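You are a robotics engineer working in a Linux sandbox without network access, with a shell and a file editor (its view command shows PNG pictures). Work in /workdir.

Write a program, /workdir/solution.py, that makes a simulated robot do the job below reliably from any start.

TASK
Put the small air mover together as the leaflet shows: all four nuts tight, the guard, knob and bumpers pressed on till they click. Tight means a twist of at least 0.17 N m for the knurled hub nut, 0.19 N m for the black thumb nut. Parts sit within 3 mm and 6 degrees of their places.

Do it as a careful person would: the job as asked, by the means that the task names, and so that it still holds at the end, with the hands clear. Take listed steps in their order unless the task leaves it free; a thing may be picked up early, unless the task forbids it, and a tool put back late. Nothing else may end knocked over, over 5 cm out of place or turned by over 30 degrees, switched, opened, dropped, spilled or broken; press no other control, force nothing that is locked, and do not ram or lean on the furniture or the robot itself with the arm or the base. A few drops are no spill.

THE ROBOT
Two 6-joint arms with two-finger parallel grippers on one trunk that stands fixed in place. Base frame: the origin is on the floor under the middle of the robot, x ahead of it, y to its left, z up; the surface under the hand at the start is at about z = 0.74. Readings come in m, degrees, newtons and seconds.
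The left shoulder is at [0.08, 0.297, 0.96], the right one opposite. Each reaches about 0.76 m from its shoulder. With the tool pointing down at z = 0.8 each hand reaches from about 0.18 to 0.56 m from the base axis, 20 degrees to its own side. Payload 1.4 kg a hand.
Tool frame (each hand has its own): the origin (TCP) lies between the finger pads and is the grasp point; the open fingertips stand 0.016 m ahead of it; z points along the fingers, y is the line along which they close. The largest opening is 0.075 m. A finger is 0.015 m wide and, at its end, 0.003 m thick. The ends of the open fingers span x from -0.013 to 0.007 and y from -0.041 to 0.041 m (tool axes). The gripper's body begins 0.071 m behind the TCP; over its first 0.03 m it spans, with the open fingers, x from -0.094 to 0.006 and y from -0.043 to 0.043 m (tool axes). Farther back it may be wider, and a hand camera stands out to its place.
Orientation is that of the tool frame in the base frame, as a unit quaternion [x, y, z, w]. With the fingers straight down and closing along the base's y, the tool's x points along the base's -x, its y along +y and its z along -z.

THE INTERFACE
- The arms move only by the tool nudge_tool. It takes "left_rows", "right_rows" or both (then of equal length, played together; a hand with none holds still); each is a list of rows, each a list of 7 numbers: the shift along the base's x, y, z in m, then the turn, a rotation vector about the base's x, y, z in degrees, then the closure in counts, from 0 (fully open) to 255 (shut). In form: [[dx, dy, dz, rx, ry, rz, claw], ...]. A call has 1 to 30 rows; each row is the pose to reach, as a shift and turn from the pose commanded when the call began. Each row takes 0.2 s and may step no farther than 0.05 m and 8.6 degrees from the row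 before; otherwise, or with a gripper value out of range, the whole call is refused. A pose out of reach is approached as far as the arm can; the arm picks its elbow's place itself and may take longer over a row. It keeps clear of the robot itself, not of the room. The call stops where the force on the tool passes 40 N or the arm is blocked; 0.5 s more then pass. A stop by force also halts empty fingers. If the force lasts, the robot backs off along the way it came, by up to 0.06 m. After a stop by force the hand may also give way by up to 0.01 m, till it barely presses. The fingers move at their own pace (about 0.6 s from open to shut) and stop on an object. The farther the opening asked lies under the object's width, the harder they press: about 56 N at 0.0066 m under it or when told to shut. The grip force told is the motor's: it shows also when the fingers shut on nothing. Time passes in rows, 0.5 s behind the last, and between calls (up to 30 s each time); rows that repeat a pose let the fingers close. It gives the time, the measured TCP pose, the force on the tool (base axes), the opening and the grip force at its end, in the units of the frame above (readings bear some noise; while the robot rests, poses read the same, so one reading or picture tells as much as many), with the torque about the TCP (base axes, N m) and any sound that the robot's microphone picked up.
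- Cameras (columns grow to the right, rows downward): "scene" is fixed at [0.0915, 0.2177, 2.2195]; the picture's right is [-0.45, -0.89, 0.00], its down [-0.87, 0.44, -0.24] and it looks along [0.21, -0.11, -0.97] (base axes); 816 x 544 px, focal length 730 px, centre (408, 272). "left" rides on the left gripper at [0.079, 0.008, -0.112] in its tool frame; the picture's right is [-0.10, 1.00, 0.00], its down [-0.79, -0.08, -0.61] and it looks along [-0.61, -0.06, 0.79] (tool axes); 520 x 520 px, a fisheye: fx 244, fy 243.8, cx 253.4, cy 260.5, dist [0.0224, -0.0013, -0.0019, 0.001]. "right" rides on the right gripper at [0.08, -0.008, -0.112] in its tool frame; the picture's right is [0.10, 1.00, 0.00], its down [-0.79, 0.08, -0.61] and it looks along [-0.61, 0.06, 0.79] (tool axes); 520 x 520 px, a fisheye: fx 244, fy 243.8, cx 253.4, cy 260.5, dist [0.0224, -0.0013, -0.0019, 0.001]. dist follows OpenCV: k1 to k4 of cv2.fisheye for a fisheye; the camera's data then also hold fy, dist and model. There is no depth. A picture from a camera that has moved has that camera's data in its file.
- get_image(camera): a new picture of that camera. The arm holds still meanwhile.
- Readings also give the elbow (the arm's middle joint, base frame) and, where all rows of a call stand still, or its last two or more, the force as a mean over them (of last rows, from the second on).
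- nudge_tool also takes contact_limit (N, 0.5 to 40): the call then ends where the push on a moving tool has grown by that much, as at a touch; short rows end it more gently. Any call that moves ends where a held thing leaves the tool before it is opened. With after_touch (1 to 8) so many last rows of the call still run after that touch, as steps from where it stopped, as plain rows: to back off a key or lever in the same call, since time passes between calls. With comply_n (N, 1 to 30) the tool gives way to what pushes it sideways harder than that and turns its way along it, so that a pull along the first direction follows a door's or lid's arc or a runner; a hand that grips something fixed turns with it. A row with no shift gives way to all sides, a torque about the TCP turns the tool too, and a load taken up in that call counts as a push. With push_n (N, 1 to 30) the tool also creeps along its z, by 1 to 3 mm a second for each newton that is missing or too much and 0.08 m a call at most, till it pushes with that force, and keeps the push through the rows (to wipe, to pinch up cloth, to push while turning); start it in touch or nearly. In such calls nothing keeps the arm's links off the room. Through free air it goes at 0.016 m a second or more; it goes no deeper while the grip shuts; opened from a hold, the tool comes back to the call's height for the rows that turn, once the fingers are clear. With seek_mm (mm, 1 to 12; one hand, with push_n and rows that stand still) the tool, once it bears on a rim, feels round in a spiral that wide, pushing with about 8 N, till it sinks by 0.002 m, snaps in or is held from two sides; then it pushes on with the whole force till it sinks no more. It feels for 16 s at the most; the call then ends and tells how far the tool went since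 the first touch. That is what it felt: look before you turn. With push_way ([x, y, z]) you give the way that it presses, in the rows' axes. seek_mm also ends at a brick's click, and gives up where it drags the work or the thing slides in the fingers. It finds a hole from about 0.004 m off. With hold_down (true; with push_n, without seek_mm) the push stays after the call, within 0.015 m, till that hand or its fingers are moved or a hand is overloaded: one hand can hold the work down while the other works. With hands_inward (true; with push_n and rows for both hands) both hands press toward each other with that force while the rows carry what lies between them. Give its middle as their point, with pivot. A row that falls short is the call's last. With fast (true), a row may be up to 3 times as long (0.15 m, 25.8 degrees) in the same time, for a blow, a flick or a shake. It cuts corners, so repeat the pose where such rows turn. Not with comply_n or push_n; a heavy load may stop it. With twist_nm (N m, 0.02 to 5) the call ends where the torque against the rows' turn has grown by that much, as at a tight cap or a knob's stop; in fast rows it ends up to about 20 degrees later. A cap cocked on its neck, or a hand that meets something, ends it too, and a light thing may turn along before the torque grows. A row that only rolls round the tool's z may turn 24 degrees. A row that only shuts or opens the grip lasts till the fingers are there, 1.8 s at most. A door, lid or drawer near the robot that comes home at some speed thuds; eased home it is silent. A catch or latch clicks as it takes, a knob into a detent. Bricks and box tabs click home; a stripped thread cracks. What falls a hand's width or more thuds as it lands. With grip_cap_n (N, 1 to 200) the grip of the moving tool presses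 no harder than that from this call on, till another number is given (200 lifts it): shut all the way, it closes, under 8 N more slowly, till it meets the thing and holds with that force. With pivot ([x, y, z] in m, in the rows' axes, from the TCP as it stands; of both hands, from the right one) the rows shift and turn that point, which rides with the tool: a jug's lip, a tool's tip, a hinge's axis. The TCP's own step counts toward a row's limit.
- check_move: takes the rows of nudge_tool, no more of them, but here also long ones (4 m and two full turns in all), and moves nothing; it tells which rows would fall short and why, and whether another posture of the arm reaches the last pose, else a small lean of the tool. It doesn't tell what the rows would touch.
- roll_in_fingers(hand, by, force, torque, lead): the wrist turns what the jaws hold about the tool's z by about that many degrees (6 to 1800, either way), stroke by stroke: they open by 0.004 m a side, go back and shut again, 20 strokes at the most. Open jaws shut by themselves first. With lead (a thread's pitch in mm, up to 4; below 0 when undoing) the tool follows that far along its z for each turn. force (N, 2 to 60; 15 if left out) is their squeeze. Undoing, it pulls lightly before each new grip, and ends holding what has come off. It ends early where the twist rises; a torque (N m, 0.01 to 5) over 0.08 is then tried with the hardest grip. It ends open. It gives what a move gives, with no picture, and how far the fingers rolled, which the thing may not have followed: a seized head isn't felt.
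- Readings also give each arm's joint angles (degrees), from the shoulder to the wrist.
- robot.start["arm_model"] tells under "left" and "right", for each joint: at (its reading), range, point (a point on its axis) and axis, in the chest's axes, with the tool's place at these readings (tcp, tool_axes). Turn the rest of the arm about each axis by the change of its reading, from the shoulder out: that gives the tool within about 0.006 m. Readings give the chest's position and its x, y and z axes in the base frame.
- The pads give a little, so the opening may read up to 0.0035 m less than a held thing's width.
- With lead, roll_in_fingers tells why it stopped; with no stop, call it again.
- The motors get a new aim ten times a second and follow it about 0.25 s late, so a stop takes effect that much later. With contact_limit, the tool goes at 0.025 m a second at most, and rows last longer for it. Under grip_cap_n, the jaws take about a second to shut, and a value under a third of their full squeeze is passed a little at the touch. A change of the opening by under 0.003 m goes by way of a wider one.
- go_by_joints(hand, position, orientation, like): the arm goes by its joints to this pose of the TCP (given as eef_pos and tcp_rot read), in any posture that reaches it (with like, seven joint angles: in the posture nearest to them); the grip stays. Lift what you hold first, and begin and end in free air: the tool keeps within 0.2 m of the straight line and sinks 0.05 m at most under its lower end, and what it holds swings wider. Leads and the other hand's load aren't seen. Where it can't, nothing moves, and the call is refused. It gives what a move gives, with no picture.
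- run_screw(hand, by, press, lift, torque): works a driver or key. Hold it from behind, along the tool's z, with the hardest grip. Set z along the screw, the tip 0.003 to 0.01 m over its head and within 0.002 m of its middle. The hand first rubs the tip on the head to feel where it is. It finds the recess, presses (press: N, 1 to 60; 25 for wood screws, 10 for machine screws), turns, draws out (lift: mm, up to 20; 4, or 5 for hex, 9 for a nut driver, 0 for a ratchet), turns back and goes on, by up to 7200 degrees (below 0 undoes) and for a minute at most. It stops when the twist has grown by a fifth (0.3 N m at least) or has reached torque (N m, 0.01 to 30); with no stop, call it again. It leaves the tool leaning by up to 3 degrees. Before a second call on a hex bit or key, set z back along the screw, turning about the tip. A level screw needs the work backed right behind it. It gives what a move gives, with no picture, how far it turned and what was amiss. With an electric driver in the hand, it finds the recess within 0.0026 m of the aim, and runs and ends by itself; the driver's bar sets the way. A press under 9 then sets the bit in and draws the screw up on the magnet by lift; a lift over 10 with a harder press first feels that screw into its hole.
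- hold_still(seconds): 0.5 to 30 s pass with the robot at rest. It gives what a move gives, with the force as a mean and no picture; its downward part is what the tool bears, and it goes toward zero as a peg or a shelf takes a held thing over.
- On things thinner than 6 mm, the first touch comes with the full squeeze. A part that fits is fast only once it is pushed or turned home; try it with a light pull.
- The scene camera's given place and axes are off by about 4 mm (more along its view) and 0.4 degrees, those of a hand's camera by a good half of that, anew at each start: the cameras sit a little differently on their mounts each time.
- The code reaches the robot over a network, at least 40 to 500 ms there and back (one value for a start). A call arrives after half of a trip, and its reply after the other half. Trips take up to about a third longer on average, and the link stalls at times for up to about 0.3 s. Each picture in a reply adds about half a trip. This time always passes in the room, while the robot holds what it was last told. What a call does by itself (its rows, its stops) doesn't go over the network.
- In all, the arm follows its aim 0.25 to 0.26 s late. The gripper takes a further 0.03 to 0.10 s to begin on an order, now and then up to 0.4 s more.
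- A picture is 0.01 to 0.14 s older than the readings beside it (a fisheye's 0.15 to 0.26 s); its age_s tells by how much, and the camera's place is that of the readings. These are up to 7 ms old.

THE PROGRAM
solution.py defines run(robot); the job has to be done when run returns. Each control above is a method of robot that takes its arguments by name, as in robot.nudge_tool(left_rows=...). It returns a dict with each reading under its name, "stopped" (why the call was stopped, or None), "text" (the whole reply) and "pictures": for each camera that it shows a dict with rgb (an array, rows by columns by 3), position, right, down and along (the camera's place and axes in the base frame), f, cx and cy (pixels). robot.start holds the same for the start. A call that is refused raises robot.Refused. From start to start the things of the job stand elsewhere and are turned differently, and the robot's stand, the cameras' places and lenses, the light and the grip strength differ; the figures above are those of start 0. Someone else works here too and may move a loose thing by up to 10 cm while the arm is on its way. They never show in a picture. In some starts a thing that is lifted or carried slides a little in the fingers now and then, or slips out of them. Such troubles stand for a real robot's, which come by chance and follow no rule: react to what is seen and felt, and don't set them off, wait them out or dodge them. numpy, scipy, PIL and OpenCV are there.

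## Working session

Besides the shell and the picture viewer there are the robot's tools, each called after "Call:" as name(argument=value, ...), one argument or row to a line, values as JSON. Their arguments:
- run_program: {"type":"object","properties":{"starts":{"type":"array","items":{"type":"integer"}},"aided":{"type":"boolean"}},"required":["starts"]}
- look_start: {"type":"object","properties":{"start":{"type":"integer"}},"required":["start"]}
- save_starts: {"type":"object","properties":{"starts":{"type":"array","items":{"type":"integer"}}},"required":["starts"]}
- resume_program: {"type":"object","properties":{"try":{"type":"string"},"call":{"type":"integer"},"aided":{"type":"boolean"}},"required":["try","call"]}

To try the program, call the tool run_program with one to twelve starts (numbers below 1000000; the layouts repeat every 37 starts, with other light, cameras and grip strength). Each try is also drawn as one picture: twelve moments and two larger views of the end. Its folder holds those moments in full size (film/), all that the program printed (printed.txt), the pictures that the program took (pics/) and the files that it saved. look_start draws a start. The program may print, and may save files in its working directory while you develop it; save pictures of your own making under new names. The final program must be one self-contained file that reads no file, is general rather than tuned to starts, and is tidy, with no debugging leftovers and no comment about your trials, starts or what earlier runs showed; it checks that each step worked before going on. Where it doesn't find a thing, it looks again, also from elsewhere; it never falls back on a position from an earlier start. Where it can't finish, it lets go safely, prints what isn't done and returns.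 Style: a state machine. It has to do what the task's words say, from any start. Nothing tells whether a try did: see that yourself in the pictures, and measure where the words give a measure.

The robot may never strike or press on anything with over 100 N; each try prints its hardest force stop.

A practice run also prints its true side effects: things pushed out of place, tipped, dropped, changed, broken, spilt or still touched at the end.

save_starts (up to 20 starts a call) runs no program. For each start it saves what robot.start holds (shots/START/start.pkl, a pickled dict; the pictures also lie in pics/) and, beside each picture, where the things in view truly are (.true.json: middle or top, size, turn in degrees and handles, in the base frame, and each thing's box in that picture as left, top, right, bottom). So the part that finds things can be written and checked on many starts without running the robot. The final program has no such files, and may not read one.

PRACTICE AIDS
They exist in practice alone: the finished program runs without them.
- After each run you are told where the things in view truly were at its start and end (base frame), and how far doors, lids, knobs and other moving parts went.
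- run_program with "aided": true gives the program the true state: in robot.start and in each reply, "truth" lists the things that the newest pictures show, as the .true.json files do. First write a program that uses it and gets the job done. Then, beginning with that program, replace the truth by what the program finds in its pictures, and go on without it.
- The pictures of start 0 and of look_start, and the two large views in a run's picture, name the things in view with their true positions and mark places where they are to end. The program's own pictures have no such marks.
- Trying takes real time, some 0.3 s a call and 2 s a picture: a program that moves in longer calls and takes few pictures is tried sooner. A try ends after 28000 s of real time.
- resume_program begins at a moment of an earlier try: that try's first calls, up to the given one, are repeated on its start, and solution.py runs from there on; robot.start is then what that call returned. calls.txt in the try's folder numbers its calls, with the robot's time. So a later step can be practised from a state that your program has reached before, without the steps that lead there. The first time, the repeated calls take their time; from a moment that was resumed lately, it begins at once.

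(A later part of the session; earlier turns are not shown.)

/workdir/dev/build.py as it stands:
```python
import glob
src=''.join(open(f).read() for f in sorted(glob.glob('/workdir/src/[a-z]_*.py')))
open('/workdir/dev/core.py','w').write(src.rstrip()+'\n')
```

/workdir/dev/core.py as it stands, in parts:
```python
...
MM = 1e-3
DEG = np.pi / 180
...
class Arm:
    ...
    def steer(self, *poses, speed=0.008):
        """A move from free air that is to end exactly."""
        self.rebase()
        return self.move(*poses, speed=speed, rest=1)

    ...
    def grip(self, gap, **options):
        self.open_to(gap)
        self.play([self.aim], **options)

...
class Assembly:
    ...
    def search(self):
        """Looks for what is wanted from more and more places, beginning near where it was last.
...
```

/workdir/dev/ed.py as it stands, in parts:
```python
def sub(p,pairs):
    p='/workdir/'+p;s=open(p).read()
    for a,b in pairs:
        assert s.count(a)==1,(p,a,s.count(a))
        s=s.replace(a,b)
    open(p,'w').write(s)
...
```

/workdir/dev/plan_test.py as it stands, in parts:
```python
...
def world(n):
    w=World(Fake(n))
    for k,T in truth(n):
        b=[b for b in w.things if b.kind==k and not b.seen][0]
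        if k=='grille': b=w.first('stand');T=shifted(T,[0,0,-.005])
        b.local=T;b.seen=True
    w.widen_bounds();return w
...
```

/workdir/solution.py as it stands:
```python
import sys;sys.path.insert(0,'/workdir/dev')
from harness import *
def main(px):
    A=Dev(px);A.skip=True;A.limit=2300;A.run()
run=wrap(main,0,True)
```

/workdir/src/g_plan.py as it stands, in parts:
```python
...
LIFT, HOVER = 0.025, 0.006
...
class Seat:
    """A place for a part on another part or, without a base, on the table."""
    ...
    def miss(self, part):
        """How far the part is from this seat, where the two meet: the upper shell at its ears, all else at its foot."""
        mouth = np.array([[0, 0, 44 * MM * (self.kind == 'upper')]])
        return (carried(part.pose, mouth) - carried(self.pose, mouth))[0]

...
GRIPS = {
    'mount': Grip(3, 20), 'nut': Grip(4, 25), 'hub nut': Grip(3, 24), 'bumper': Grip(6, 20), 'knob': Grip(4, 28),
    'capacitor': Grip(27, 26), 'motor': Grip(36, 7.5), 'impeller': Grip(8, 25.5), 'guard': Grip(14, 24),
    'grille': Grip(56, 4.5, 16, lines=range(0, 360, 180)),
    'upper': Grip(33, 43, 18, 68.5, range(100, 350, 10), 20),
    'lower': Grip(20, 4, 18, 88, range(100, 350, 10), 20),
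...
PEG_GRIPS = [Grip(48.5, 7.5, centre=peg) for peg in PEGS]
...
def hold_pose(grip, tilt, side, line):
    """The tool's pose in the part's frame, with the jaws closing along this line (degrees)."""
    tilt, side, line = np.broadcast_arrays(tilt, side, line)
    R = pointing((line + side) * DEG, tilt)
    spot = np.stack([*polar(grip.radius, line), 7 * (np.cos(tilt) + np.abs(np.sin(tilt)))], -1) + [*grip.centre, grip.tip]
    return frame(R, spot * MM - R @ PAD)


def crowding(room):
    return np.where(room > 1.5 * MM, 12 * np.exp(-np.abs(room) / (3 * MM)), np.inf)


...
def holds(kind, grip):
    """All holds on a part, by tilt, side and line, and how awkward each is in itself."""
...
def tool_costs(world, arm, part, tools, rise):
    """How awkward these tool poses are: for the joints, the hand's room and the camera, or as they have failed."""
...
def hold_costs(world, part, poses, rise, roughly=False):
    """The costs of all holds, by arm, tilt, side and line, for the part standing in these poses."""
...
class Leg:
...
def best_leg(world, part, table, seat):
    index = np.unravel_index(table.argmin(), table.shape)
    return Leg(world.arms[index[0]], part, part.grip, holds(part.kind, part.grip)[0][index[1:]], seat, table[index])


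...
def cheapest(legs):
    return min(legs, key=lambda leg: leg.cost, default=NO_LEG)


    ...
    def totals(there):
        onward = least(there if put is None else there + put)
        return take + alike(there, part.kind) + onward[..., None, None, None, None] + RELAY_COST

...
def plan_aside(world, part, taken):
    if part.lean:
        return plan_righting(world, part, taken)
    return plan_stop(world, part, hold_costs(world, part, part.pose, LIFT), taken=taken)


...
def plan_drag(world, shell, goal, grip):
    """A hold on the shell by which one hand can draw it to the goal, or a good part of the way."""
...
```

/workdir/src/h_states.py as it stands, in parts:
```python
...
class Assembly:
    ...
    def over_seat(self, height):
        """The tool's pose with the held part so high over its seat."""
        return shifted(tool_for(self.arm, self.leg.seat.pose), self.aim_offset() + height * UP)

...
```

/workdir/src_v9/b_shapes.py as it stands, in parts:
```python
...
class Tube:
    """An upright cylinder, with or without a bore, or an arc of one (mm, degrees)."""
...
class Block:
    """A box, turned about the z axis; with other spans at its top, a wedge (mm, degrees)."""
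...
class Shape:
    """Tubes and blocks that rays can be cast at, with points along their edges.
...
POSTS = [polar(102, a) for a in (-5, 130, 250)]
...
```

```bash
cd /workdir; cat src/c_vision.py
```

```text
# ---------------------------------------------------------------- pictures

class Picture:
    """A fisheye picture, with its colours taken relative to the table top."""

    def __init__(self, data):
        self.focal = np.array([data['f'], data['fy']])
        self.centre = np.array([data['cx'], data['cy']])
        self.bend = np.r_[np.array(data['dist'])[::-1], 1]
        u, _, v = np.linalg.svd(np.array([data['right'], data['down'], data['along']]).T)
        self.told = frame(u @ v, data['position'])
        self.rgb = data['rgb'].astype(np.float32)
        height, width = self.rgb.shape[:2]
        self.valid = cv2.circle(np.zeros((height, width), np.uint8), (width // 2, height // 2), 275, 1, -1)
        self.valid[:3] = self.valid[-3:] = self.valid[:, :3] = self.valid[:, -3:] = 0
        self.pose, self.colour, self.mask = None, None, None

    def project(self, points):
        local = (points - self.pose[:3, 3]) @ self.pose[:3, :3]
        r = norm(local[..., :2]) + 1e-12
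        angle = np.arctan2(r, local[..., 2])
        return self.centre + self.focal * local[..., :2] * (angle * np.polyval(self.bend, angle ** 2) / r)[..., None]

    def rays(self, pixels):
        flat = (pixels - self.centre) / self.focal
        angle = r = norm(flat) + 1e-12
        for _ in range(4):
            angle = r / np.polyval(self.bend, angle ** 2)
        return np.c_[flat * (np.sin(angle) / r)[:, None], np.cos(angle)] @ self.pose[:3, :3].T

    def sample(self, image, pixels):
        grid = pixels.astype(np.float32).reshape(len(pixels), -1, 2)
        values = cv2.remap(image, grid, None, cv2.INTER_LINEAR)
        return values.reshape(pixels.shape[:-1] + image.shape[2:])

    def cast(self, bodies, rays):
        """For each ray the depth, the index of the body met (-1: the table) and its colour."""
        eye = self.pose[:3, 3]
        depth = np.minimum((TABLE - eye[2]) / np.minimum(rays[:, 2], -1e-3), FAR - 1)
        who, colour = np.full(len(rays), -1), np.ones((len(rays), 3))
        for k, body in enumerate(bodies):
            T = body.pose
            origin, local = (eye - T[:3, 3]) @ T[:3, :3], rays @ T[:3, :3]
            to_middle = body.shape.middle - origin
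            near = np.flatnonzero(to_middle @ to_middle - np.maximum(local @ to_middle, 0) ** 2 < body.shape.radius ** 2)
            if len(near):
                t, paint = body.shape.cast(origin[None], local[near], body.light)
                first = t < depth[near]
                depth[near[first]], who[near[first]], colour[near[first]] = t[first], k, paint[first]
        return depth, who, colour

    def uncovered(self, bodies):
        """A quarter-size mask of the pixels that none of these bodies covers."""
        key = [id(b) for b in bodies]
        if self.mask is None or self.mask[0] != key:
            mask = self.valid[::4, ::4].copy()
            mask[rows, columns] = self.cast(bodies, self.rays(np.c_[columns, rows] * 4))[1] < 0
            self.mask = key, cv2.erode(mask, np.ones((3, 3)))
        return self.mask[1]

    def balance(self, bodies, fallback):
        """Finds the table's colour among the pixels that should show bare table, and returns it."""
        pixels = np.argwhere(self.valid[::8, ::8])[:, ::-1] * 8
        rays = self.rays(pixels)
        depth, who, _ = self.cast(bodies, rays)
        x, y, _ = (self.pose[:3, 3] + rays * depth[:, None]).T
        seen = self.rgb[pixels[:, 1], pixels[:, 0]][(who < 0) & (x > 0.36) & (x < 0.68) & (np.abs(y) < 0.55)]
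        grey = fallback
        if len(seen) > 60:
            logs = np.log(seen + 4)
            marks = np.c_[(logs - logs.mean(1, keepdims=True)) / 0.03, logs.mean(1) / 0.25]
            alike = norm(marks[::4, None] - marks) < 1
            grey = np.median(seen[alike[alike.sum(1).argmax()]], 0)
        self.colour = (self.rgb / grey).astype(np.float32)
        return grey

    def edges(self, body, bodies):
        """The body's edge points that should show, their pixels and normals, and the colour step across them."""
        T, eye = body.pose, self.pose[:3, 3]
        points, tangents = body.shape.edges((eye - T[:3, 3]) @ T[:3, :3])
        points, tangents = carried(T, points), tangents @ T[:3, :3].T
        pixels = self.project(points)
        keep = self.sample(self.valid, pixels) > 0
        points, tangents, pixels = points[keep], tangents[keep], pixels[keep]
        along = (self.project(points + 1e-4 * tangents) - pixels) / 1e-4
        normals = along[:, ::-1] * [-1, 1] / (norm(along)[:, None] + 1e-12)
        probes = np.vstack([pixels + k * normals for k in (0.15, -0.15, 1, -1)])
        depth, _, colour = self.cast(bodies, self.rays(probes))
        depth, colour, distance = depth.reshape(4, -1), colour.reshape(4, -1, 3), norm(points - eye)
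        step = colour[2] - colour[3]
        keep = ((depth[:2].min(0) > distance - 4 * MM) & (depth[:2].max(0) > distance - 0.8 * MM)
                & (np.abs(step).max(1) > 0.15) & (np.abs(step - colour[0] + colour[1]).max(1) < 0.05)
                & (norm(along) * distance / self.focal[0] > 0.25))
        return points[keep], pixels[keep], normals[keep], step[keep]

    def peaks(self, pixels, normals, step, reach, shiny=False):
        """Where along each normal the picture has a colour step like the expected one, and how clearly."""
        offsets = np.arange(-reach - 1, reach + 1.01, 0.5)
        wanted = step - 0.8 * step.mean(1, keepdims=True)
        line = pixels[:, None] + offsets[:, None] * normals[:, None]
        beside = normals[:, None, ::-1] * [0.8, -0.8]
        colours = sum(self.sample(self.colour, line + k * beside) for k in (-1, 0, 1)) / 3
        slope = np.einsum('nsc,nc->ns', colours[:, 2:] - colours[:, :-2], wanted) / (step * wanted).sum(1)[:, None]
        either_way = shiny & (np.ptp(step, axis=1) < 0.2)
        slope = np.where(either_way[:, None], np.abs(slope), slope) * self.sample(self.valid, line[:, 1:-1])
        left, middle, right = slope[:, :-2], slope[:, 1:-1], slope[:, 2:]
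        top = (middle >= left) & (middle > right) & (middle > 0.05)
        where = offsets[2:-2] + top * 0.25 * (left - right) / np.where(top, left - 2 * middle + right, -1)
        return where, top * np.minimum(middle / 0.2, 1)

    def slopes(self, points, pixels, normals, origin):
        """How far the pixels move along their normals for a shift and a turn (about the origin) of the points."""
        g = np.stack([((self.project(points + 1e-5 * e) - pixels) * normals).sum(1) / 1e-5 for e in np.eye(3)], 1)
        return np.c_[g, np.cross(points - origin, g)]


def matched(where, strength, expected, blur):
    """The peak that each edge point most likely belongs to, and the trust in that."""
    weight = strength * np.exp(-0.5 * ((where - expected[:, None]) / blur) ** 2)
    total = weight.sum(1)
    return (weight * where).sum(1) / (total + 1e-9), total / (total + 0.15)


# ---------------------------------------------------------------- what is believed about the world

def spread(shift, turns):
    """A covariance from the deviations of a shift (mm) and a turn (degrees)."""
    return np.diag(np.r_[np.broadcast_to(shift, 3) * MM, np.broadcast_to(turns, 3) * DEG] ** 2)


class Body:
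    """A part, a camera or the fingers: placed relative to a parent (or the room), with six error states."""

    def __init__(self, kind, shape, parent, local):
        self.kind, self.shape, self.parent, self.local, self.grip = kind, shape, parent, local, GRIPS.get(kind)
        self.slot, self.seen, self.upset = None, False, False
        self.match, self.shown = 0.0, 0

    @property
    def pose(self):
        return self.local if self.parent is None else self.parent.pose @ self.local

    @property
    def place(self):
        return self.pose[:3, 3]

    @property
    def middle(self):
        return carried(self.pose, self.shape.middle[None])[0]

    @property
    def held(self):
        return isinstance(self.parent, Arm)

    @property
    def lean(self):
        """How the thing stands, in quarter turns from upright."""
        return round(np.arccos(np.clip(self.pose[2, 2], -1, 1)) / (90 * DEG))

    @property
    def light(self):
        return 'lying' if self.lean == 1 else 'shaded' if self.held and self.shape.radius < 0.025 else 'plain'

    @property
    def root(self):
        """The thing on the table, or in a hand, that this one sits on."""
        return self.parent.root if isinstance(self.parent, Body) else self

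    def distance(self, points):
        """How far these points of the room lie from the body, up to 0.03 m."""
        T, room = self.pose, np.full(points.shape[:-1], 0.03)
        near = (np.abs(points - self.middle) < self.shape.radius + 0.03).all(-1)
        if near.any():
            room[near] = self.shape.distance((points[near] - T[:3, 3]) @ T[:3, :3])
        return room

    def model_error(self, eye):
        """What a fit cannot tell, as the model is not exact: above all, how far away a small thing is."""
        depth = np.r_[self.place - eye, 0, 0, 0] * 0.25 * MM / self.shape.radius
        return spread(0.25, 0.2) + np.outer(depth, depth)

    def sensitivity(self):
        return np.eye(6) if self.parent is None else both(self.parent.pose[:3, :3])

    def correct(self, step):
        self.local = nudged(self.local, step)


class Belief:
    """A Kalman filter over the error states of the arms and all bodies, updated by fitting edges."""

    WIDE = ((16, (8, 6, 4, 3)), (8, (3, 2, 1.5)), (4, (1.5, 1, 0.8)), (3, (0.8, 0.8)))
    NARROW = ((7, (3, 2, 1.5)), (3, (1.2, 0.8, 0.8)))

    def __init__(self):
        self.nodes, self.P = [], np.zeros((0, 0))

    def add(self, node, covariance):
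        n, k = len(self.P), len(covariance)
        node.slot = slice(n, n + k)
        self.P = np.pad(self.P, (0, k))
        self.P[node.slot, node.slot] = covariance
        self.nodes.append(node)
        return node

    def reset(self, body, parent, pose, covariance):
        body.parent, body.local = parent, pose if parent is None else inverse(parent.pose) @ pose
        self.P[body.slot] = self.P[:, body.slot] = 0
        self.P[body.slot, body.slot] = covariance

    def saved(self):
        return self.P.copy(), [dict(vars(node)) for node in self.nodes]

    def restore(self, saved):
        self.P = saved[0].copy()
        for node, values in zip(self.nodes, saved[1]):
            vars(node).update(values)

    def loosen(self, body, covariance):
        self.P[body.slot, body.slot] += covariance

    def motion(self, node, point):
        """How the node shifts at that point, and turns, with each error state."""
        H = np.zeros((6, len(self.P)))
        while node is not None:
            H[:, node.slot] += lever(point - node.pose[:3, 3]) @ node.sensitivity()
            node = node.parent
        return H

    def correct(self, step):
        for node in self.nodes:
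            if step[node.slot].any():
                node.correct(step[node.slot])

    def observe(self, row, value, error):
        """Takes in a measurement of this combination of the error states."""
        gain = self.P @ row / (row @ self.P @ row + error ** 2)
        self.P -= np.outer(gain, row @ self.P)
        self.correct(gain * value)

    def fit(self, picture, camera, subjects, bodies, schedule, hopeless=0.0, start=None):
        """Moves all estimates so that the subjects' edges meet the picture's; all bodies may hide them."""
        done, P = np.zeros(len(self.P)) if start is None else start, self.P
        self.correct(done)
        for reach, blurs in schedule:
            picture.pose = camera.pose
            terms = []
            for body in subjects:
                points, pixels, normals, step = picture.edges(body, bodies)
                body.shown = len(points) if len(points) >= 6 else 0
                if body.shown:
                    terms.append((body, picture.slopes(points, pixels, normals, body.place),
                                  *picture.peaks(pixels, normals, step, reach, body.shape.shiny)))
            if not terms:
                break
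            eye = self.motion(camera, camera.place)
            H = np.vstack([self.motion(b, b.place) - lever(b.place - camera.place) @ eye for b, *_ in terms])
            S = H @ self.P @ H.T + linalg.block_diag(*[b.model_error(camera.place) for b, *_ in terms])
            here = H @ done
            move, information, pull = np.zeros(len(H)), np.zeros_like(S), np.zeros(len(H))
            for blur in np.repeat(blurs, 3):
                for k, (body, J, where, strength) in enumerate(terms):
                    own = slice(6 * k, 6 * k + 6)
                    found, trust = matched(where, strength, J @ move[own], blur)
                    weighted = J.T * trust / (2 * blur * blur)
                    information[own, own], pull[own], body.match = weighted @ J, weighted @ found, trust.mean()
                gain = inverse(np.eye(len(S)) + information @ S)
                force = gain @ (pull + information @ here)
                move = S @ force - here
            total = self.P @ H.T @ force
            self.correct(total - done)
            done, P = total, self.P - self.P @ H.T @ gain @ information @ H @ self.P
            if joint_match(subjects)[0] < hopeless:
                break
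        picture.pose = camera.pose
        self.P = (P + P.T) / 2


def joint_match(bodies):
    """The share of these bodies' edge points that the last fit found, and their number."""
    shown = sum(b.shown for b in bodies)
    return sum(b.match * b.shown for b in bodies) / max(shown, 1), shown
```

```bash
cd /workdir/dev; python build.py; cat > lint.py <<'E'
import ast,sys,re,collections
src=open(sys.argv[1]).read();t=ast.parse(src)
defs=[]
for n in ast.walk(t):
    if isinstance(n,(ast.FunctionDef,ast.ClassDef)): defs.append(n.name)
    elif isinstance(n,ast.Import): defs+=[a.asname or a.name for a in n.names]
    elif isinstance(n,ast.ImportFrom): defs+=[a.name for a in n.names]
    elif isinstance(n,ast.Name) and isinstance(n.ctx,ast.Store): defs.append(n.id)
    elif isinstance(n,ast.Attribute) and isinstance(n.ctx,ast.Store): defs.append(n.attr)
    elif isinstance(n,ast.arg): defs.append(n.arg)
used=collections.Counter([n.id for n in ast.walk(t) if isinstance(n,ast.Name) and isinstance(n.ctx,ast.Load)]+[n.attr for n in ast.walk(t) if isinstance(n,ast.Attribute) and isinstance(n.ctx,ast.Load)])
print('unused',sorted(set(d for d in defs if not used[d])))
import builtins
print('undefined',sorted(set(n.id for n in ast.walk(t) if isinstance(n,ast.Name) and isinstance(n.ctx,ast.Load) and n.id not in defs and not hasattr(builtins,n.id))))
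for f in ast.walk(t):
    if isinstance(f,ast.FunctionDef):
        st={n.id for n in ast.walk(f) if isinstance(n,ast.Name) and isinstance(n.ctx,ast.Store)}|{a.arg for a in f.args.args}
        ld={n.id for n in ast.walk(f) if isinstance(n,ast.Name) and isinstance(n.ctx,ast.Load)}
        u=st-ld-{'_','self'}
        if u: print('local unused',f.name,u)
print('long lines',[(i+1,len(l)) for i,l in enumerate(src.split('\n')) if len(l)>130])
print([l for l in src.split('\n') if re.search(r'open\(|truth|debug|TODO|pickle|import os',l)])
E
python lint.py core.py; cp core.py ../solution.py; cp core.py core_026.py; cp -r ../src ../src_v10
```

```text
unused ['_', '__init__', 'arrange', 'choose', 'drag', 'feel', 'finish', 'grasp', 'recover', 'screw', 'search', 'survey']
undefined ['trouble']
long lines [(1543, 132), (1694, 135), (2004, 131), (2016, 147)]
[]
```

```bash
cd /workdir/dev; awk 'length>125{print FILENAME":"FNR": "length": "$0}' ../src/*.py
```

```text
../src/b_shapes.py:20: 128: LIGHTS = {'plain': np.eye(3), 'shaded': [[0.25, 0.75, 0], [0, 1, 0], [0, 0, 1]], 'lying': [[0, 1, 0], [0.6, 0.4, 0], [0, 0, 1]]}
../src/b_shapes.py:226: 127: CASING = Shape([Tube('orange', O, 91, (0, 91)), Tube('orange', O, 55, (91, 105)), Block('orange', (0, 135), (18, 90), (0, 91)),
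../src/f_world.py:9: 130:                  for reach, tilt, swings in ((0.28, 0, (-60, -20, 20)), (0.43, 10, (25, -5, -30, -50)), (0.56, 30, (-30, -5, 15)))
../src/g_plan.py:110: 128:     cost = (tilt / DEG - grip.tilt) ** 2 / (20 if grip.tilt else 30) ** 2 + crowding(room.reshape(*tilt.shape, -1).min(-1) + MM)
../src/g_plan.py:223: 132:     return cheapest(best_leg(world, part, totals(hold_costs(world, part, poses[k], LIFT)) + way[k], Seat(part.kind, None, poses[k]))
../src/g_plan.py:245: 129:     onward = np.min([tool_costs(world, arm, part, spots @ hold_pose(across, -25 * DEG, 90, 180), LIFT) for arm in world.arms], 0)
../src/g_plan.py:374: 135:     legs = (plan_aside(world, blockers[0], way) if blockers else cheapest(plan_drag(world, shell, way[-1], grip) for grip in PEG_GRIPS)
../src/h_states.py:290: 131:                 arm.steer(self.over_seat(max((seat.miss(part)[2] + gate + HOVER) / 2, gate + HOVER)), self.over_seat(gate + HOVER))
../src/h_states.py:302: 147:         poses = [self.over_seat(self.leg.seat.depth + height) for height in (HOVER / 2, -0.007 if self.leg.seat.fastening == 'screw' else -0.0085)]
```

```bash
cd /workdir/dev; PYTHONPATH=. python - <<'E'
from ed import sub
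sub('src/b_shapes.py',[
("""LIGHTS = {'plain': np.eye(3), 'shaded': [[0.25, 0.75, 0], [0, 1, 0], [0, 0, 1]], 'lying': [[0, 1, 0], [0.6, 0.4, 0], [0, 0, 1]]}""",
"""LIGHTS = {'plain': np.eye(3), 'shaded': [[0.25, 0.75, 0], [0, 1, 0], [0, 0, 1]],
          'lying': [[0, 1, 0], [0.6, 0.4, 0], [0, 0, 1]]}"""),
("""CASING = Shape([Tube('orange', O, 91, (0, 91)), Tube('orange', O, 55, (91, 105)), Block('orange', (0, 135), (18, 90), (0, 91)),
                Block('black', (2, 92), (-138, -60), (0, 62))] + [Tube('orange', c, 13, (0, 106)) for c in POSTS])""",
"""CASING = Shape([Tube('orange', O, 91, (0, 91)), Tube('orange', O, 55, (91, 105)),
                Block('orange', (0, 135), (18, 90), (0, 91)), Block('black', (2, 92), (-138, -60), (0, 62))]
               + [Tube('orange', c, 13, (0, 106)) for c in POSTS])""")])
sub('src/f_world.py',[
("""                 for reach, tilt, swings in ((0.28, 0, (-60, -20, 20)), (0.43, 10, (25, -5, -30, -50)), (0.56, 30, (-30, -5, 15)))
""","""                 for reach, tilt, swings in ((0.28, 0, (-60, -20, 20)), (0.43, 10, (25, -5, -30, -50)),
                                             (0.56, 30, (-30, -5, 15)))
""")])
sub('src/g_plan.py',[
("""    cost = (tilt / DEG - grip.tilt) ** 2 / (20 if grip.tilt else 30) ** 2 + crowding(room.reshape(*tilt.shape, -1).min(-1) + MM)
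""","""    cost = (tilt / DEG - grip.tilt) ** 2 / (20 if grip.tilt else 30) ** 2
    cost += crowding(room.reshape(*tilt.shape, -1).min(-1) + MM)
"""),
("""    return cheapest(best_leg(world, part, totals(hold_costs(world, part, poses[k], LIFT)) + way[k], Seat(part.kind, None, poses[k]))
                    for k in order[:8])""",
"""    return cheapest(best_leg(world, part, totals(hold_costs(world, part, poses[k], LIFT)) + way[k],
                             Seat(part.kind, None, poses[k])) for k in order[:8])"""),
("""    onward = np.min([tool_costs(world, arm, part, spots @ hold_pose(across, -25 * DEG, 90, 180), LIFT) for arm in world.arms], 0)
""","""    later = spots @ hold_pose(across, -25 * DEG, 90, 180)
    onward = np.min([tool_costs(world, arm, part, later, LIFT) for arm in world.arms], 0)
"""),
("""    legs = (plan_aside(world, blockers[0], way) if blockers else cheapest(plan_drag(world, shell, way[-1], grip) for grip in PEG_GRIPS)
""","""    legs = (plan_aside(world, blockers[0], way) if blockers
            else cheapest(plan_drag(world, shell, way[-1], grip) for grip in PEG_GRIPS)
""")])
sub('src/h_states.py',[
("""                arm.steer(self.over_seat(max((seat.miss(part)[2] + gate + HOVER) / 2, gate + HOVER)), self.over_seat(gate + HOVER))
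""","""                halfway = max((seat.miss(part)[2] + gate + HOVER) / 2, gate + HOVER)
                arm.steer(self.over_seat(halfway), self.over_seat(gate + HOVER))
"""),
("""        poses = [self.over_seat(self.leg.seat.depth + height) for height in (HOVER / 2, -0.007 if self.leg.seat.fastening == 'screw' else -0.0085)]
""","""        seat = self.leg.seat
        plunge = 0.007 if seat.fastening == 'screw' else 0.0085
        poses = [self.over_seat(seat.depth + height) for height in (HOVER / 2, -plunge)]
""")])
E
python build.py; python lint.py core.py; cp core.py ../solution.py; cp core.py core_026.py; rm -rf ../src_v10; cp -r ../src ../src_v10; diff core_025.py core.py | grep -c '^[<>]'; export OMP_NUM_THREADS=1; python -c "
import core as C
print(C.holds('nut',C.GRIPS['nut'])[1].shape)"
```

```text
unused ['_', '__init__', 'arrange', 'choose', 'drag', 'feel', 'finish', 'grasp', 'recover', 'screw', 'search', 'survey']
undefined ['trouble']
long lines []
[]
37
(8, 1, 36)
```

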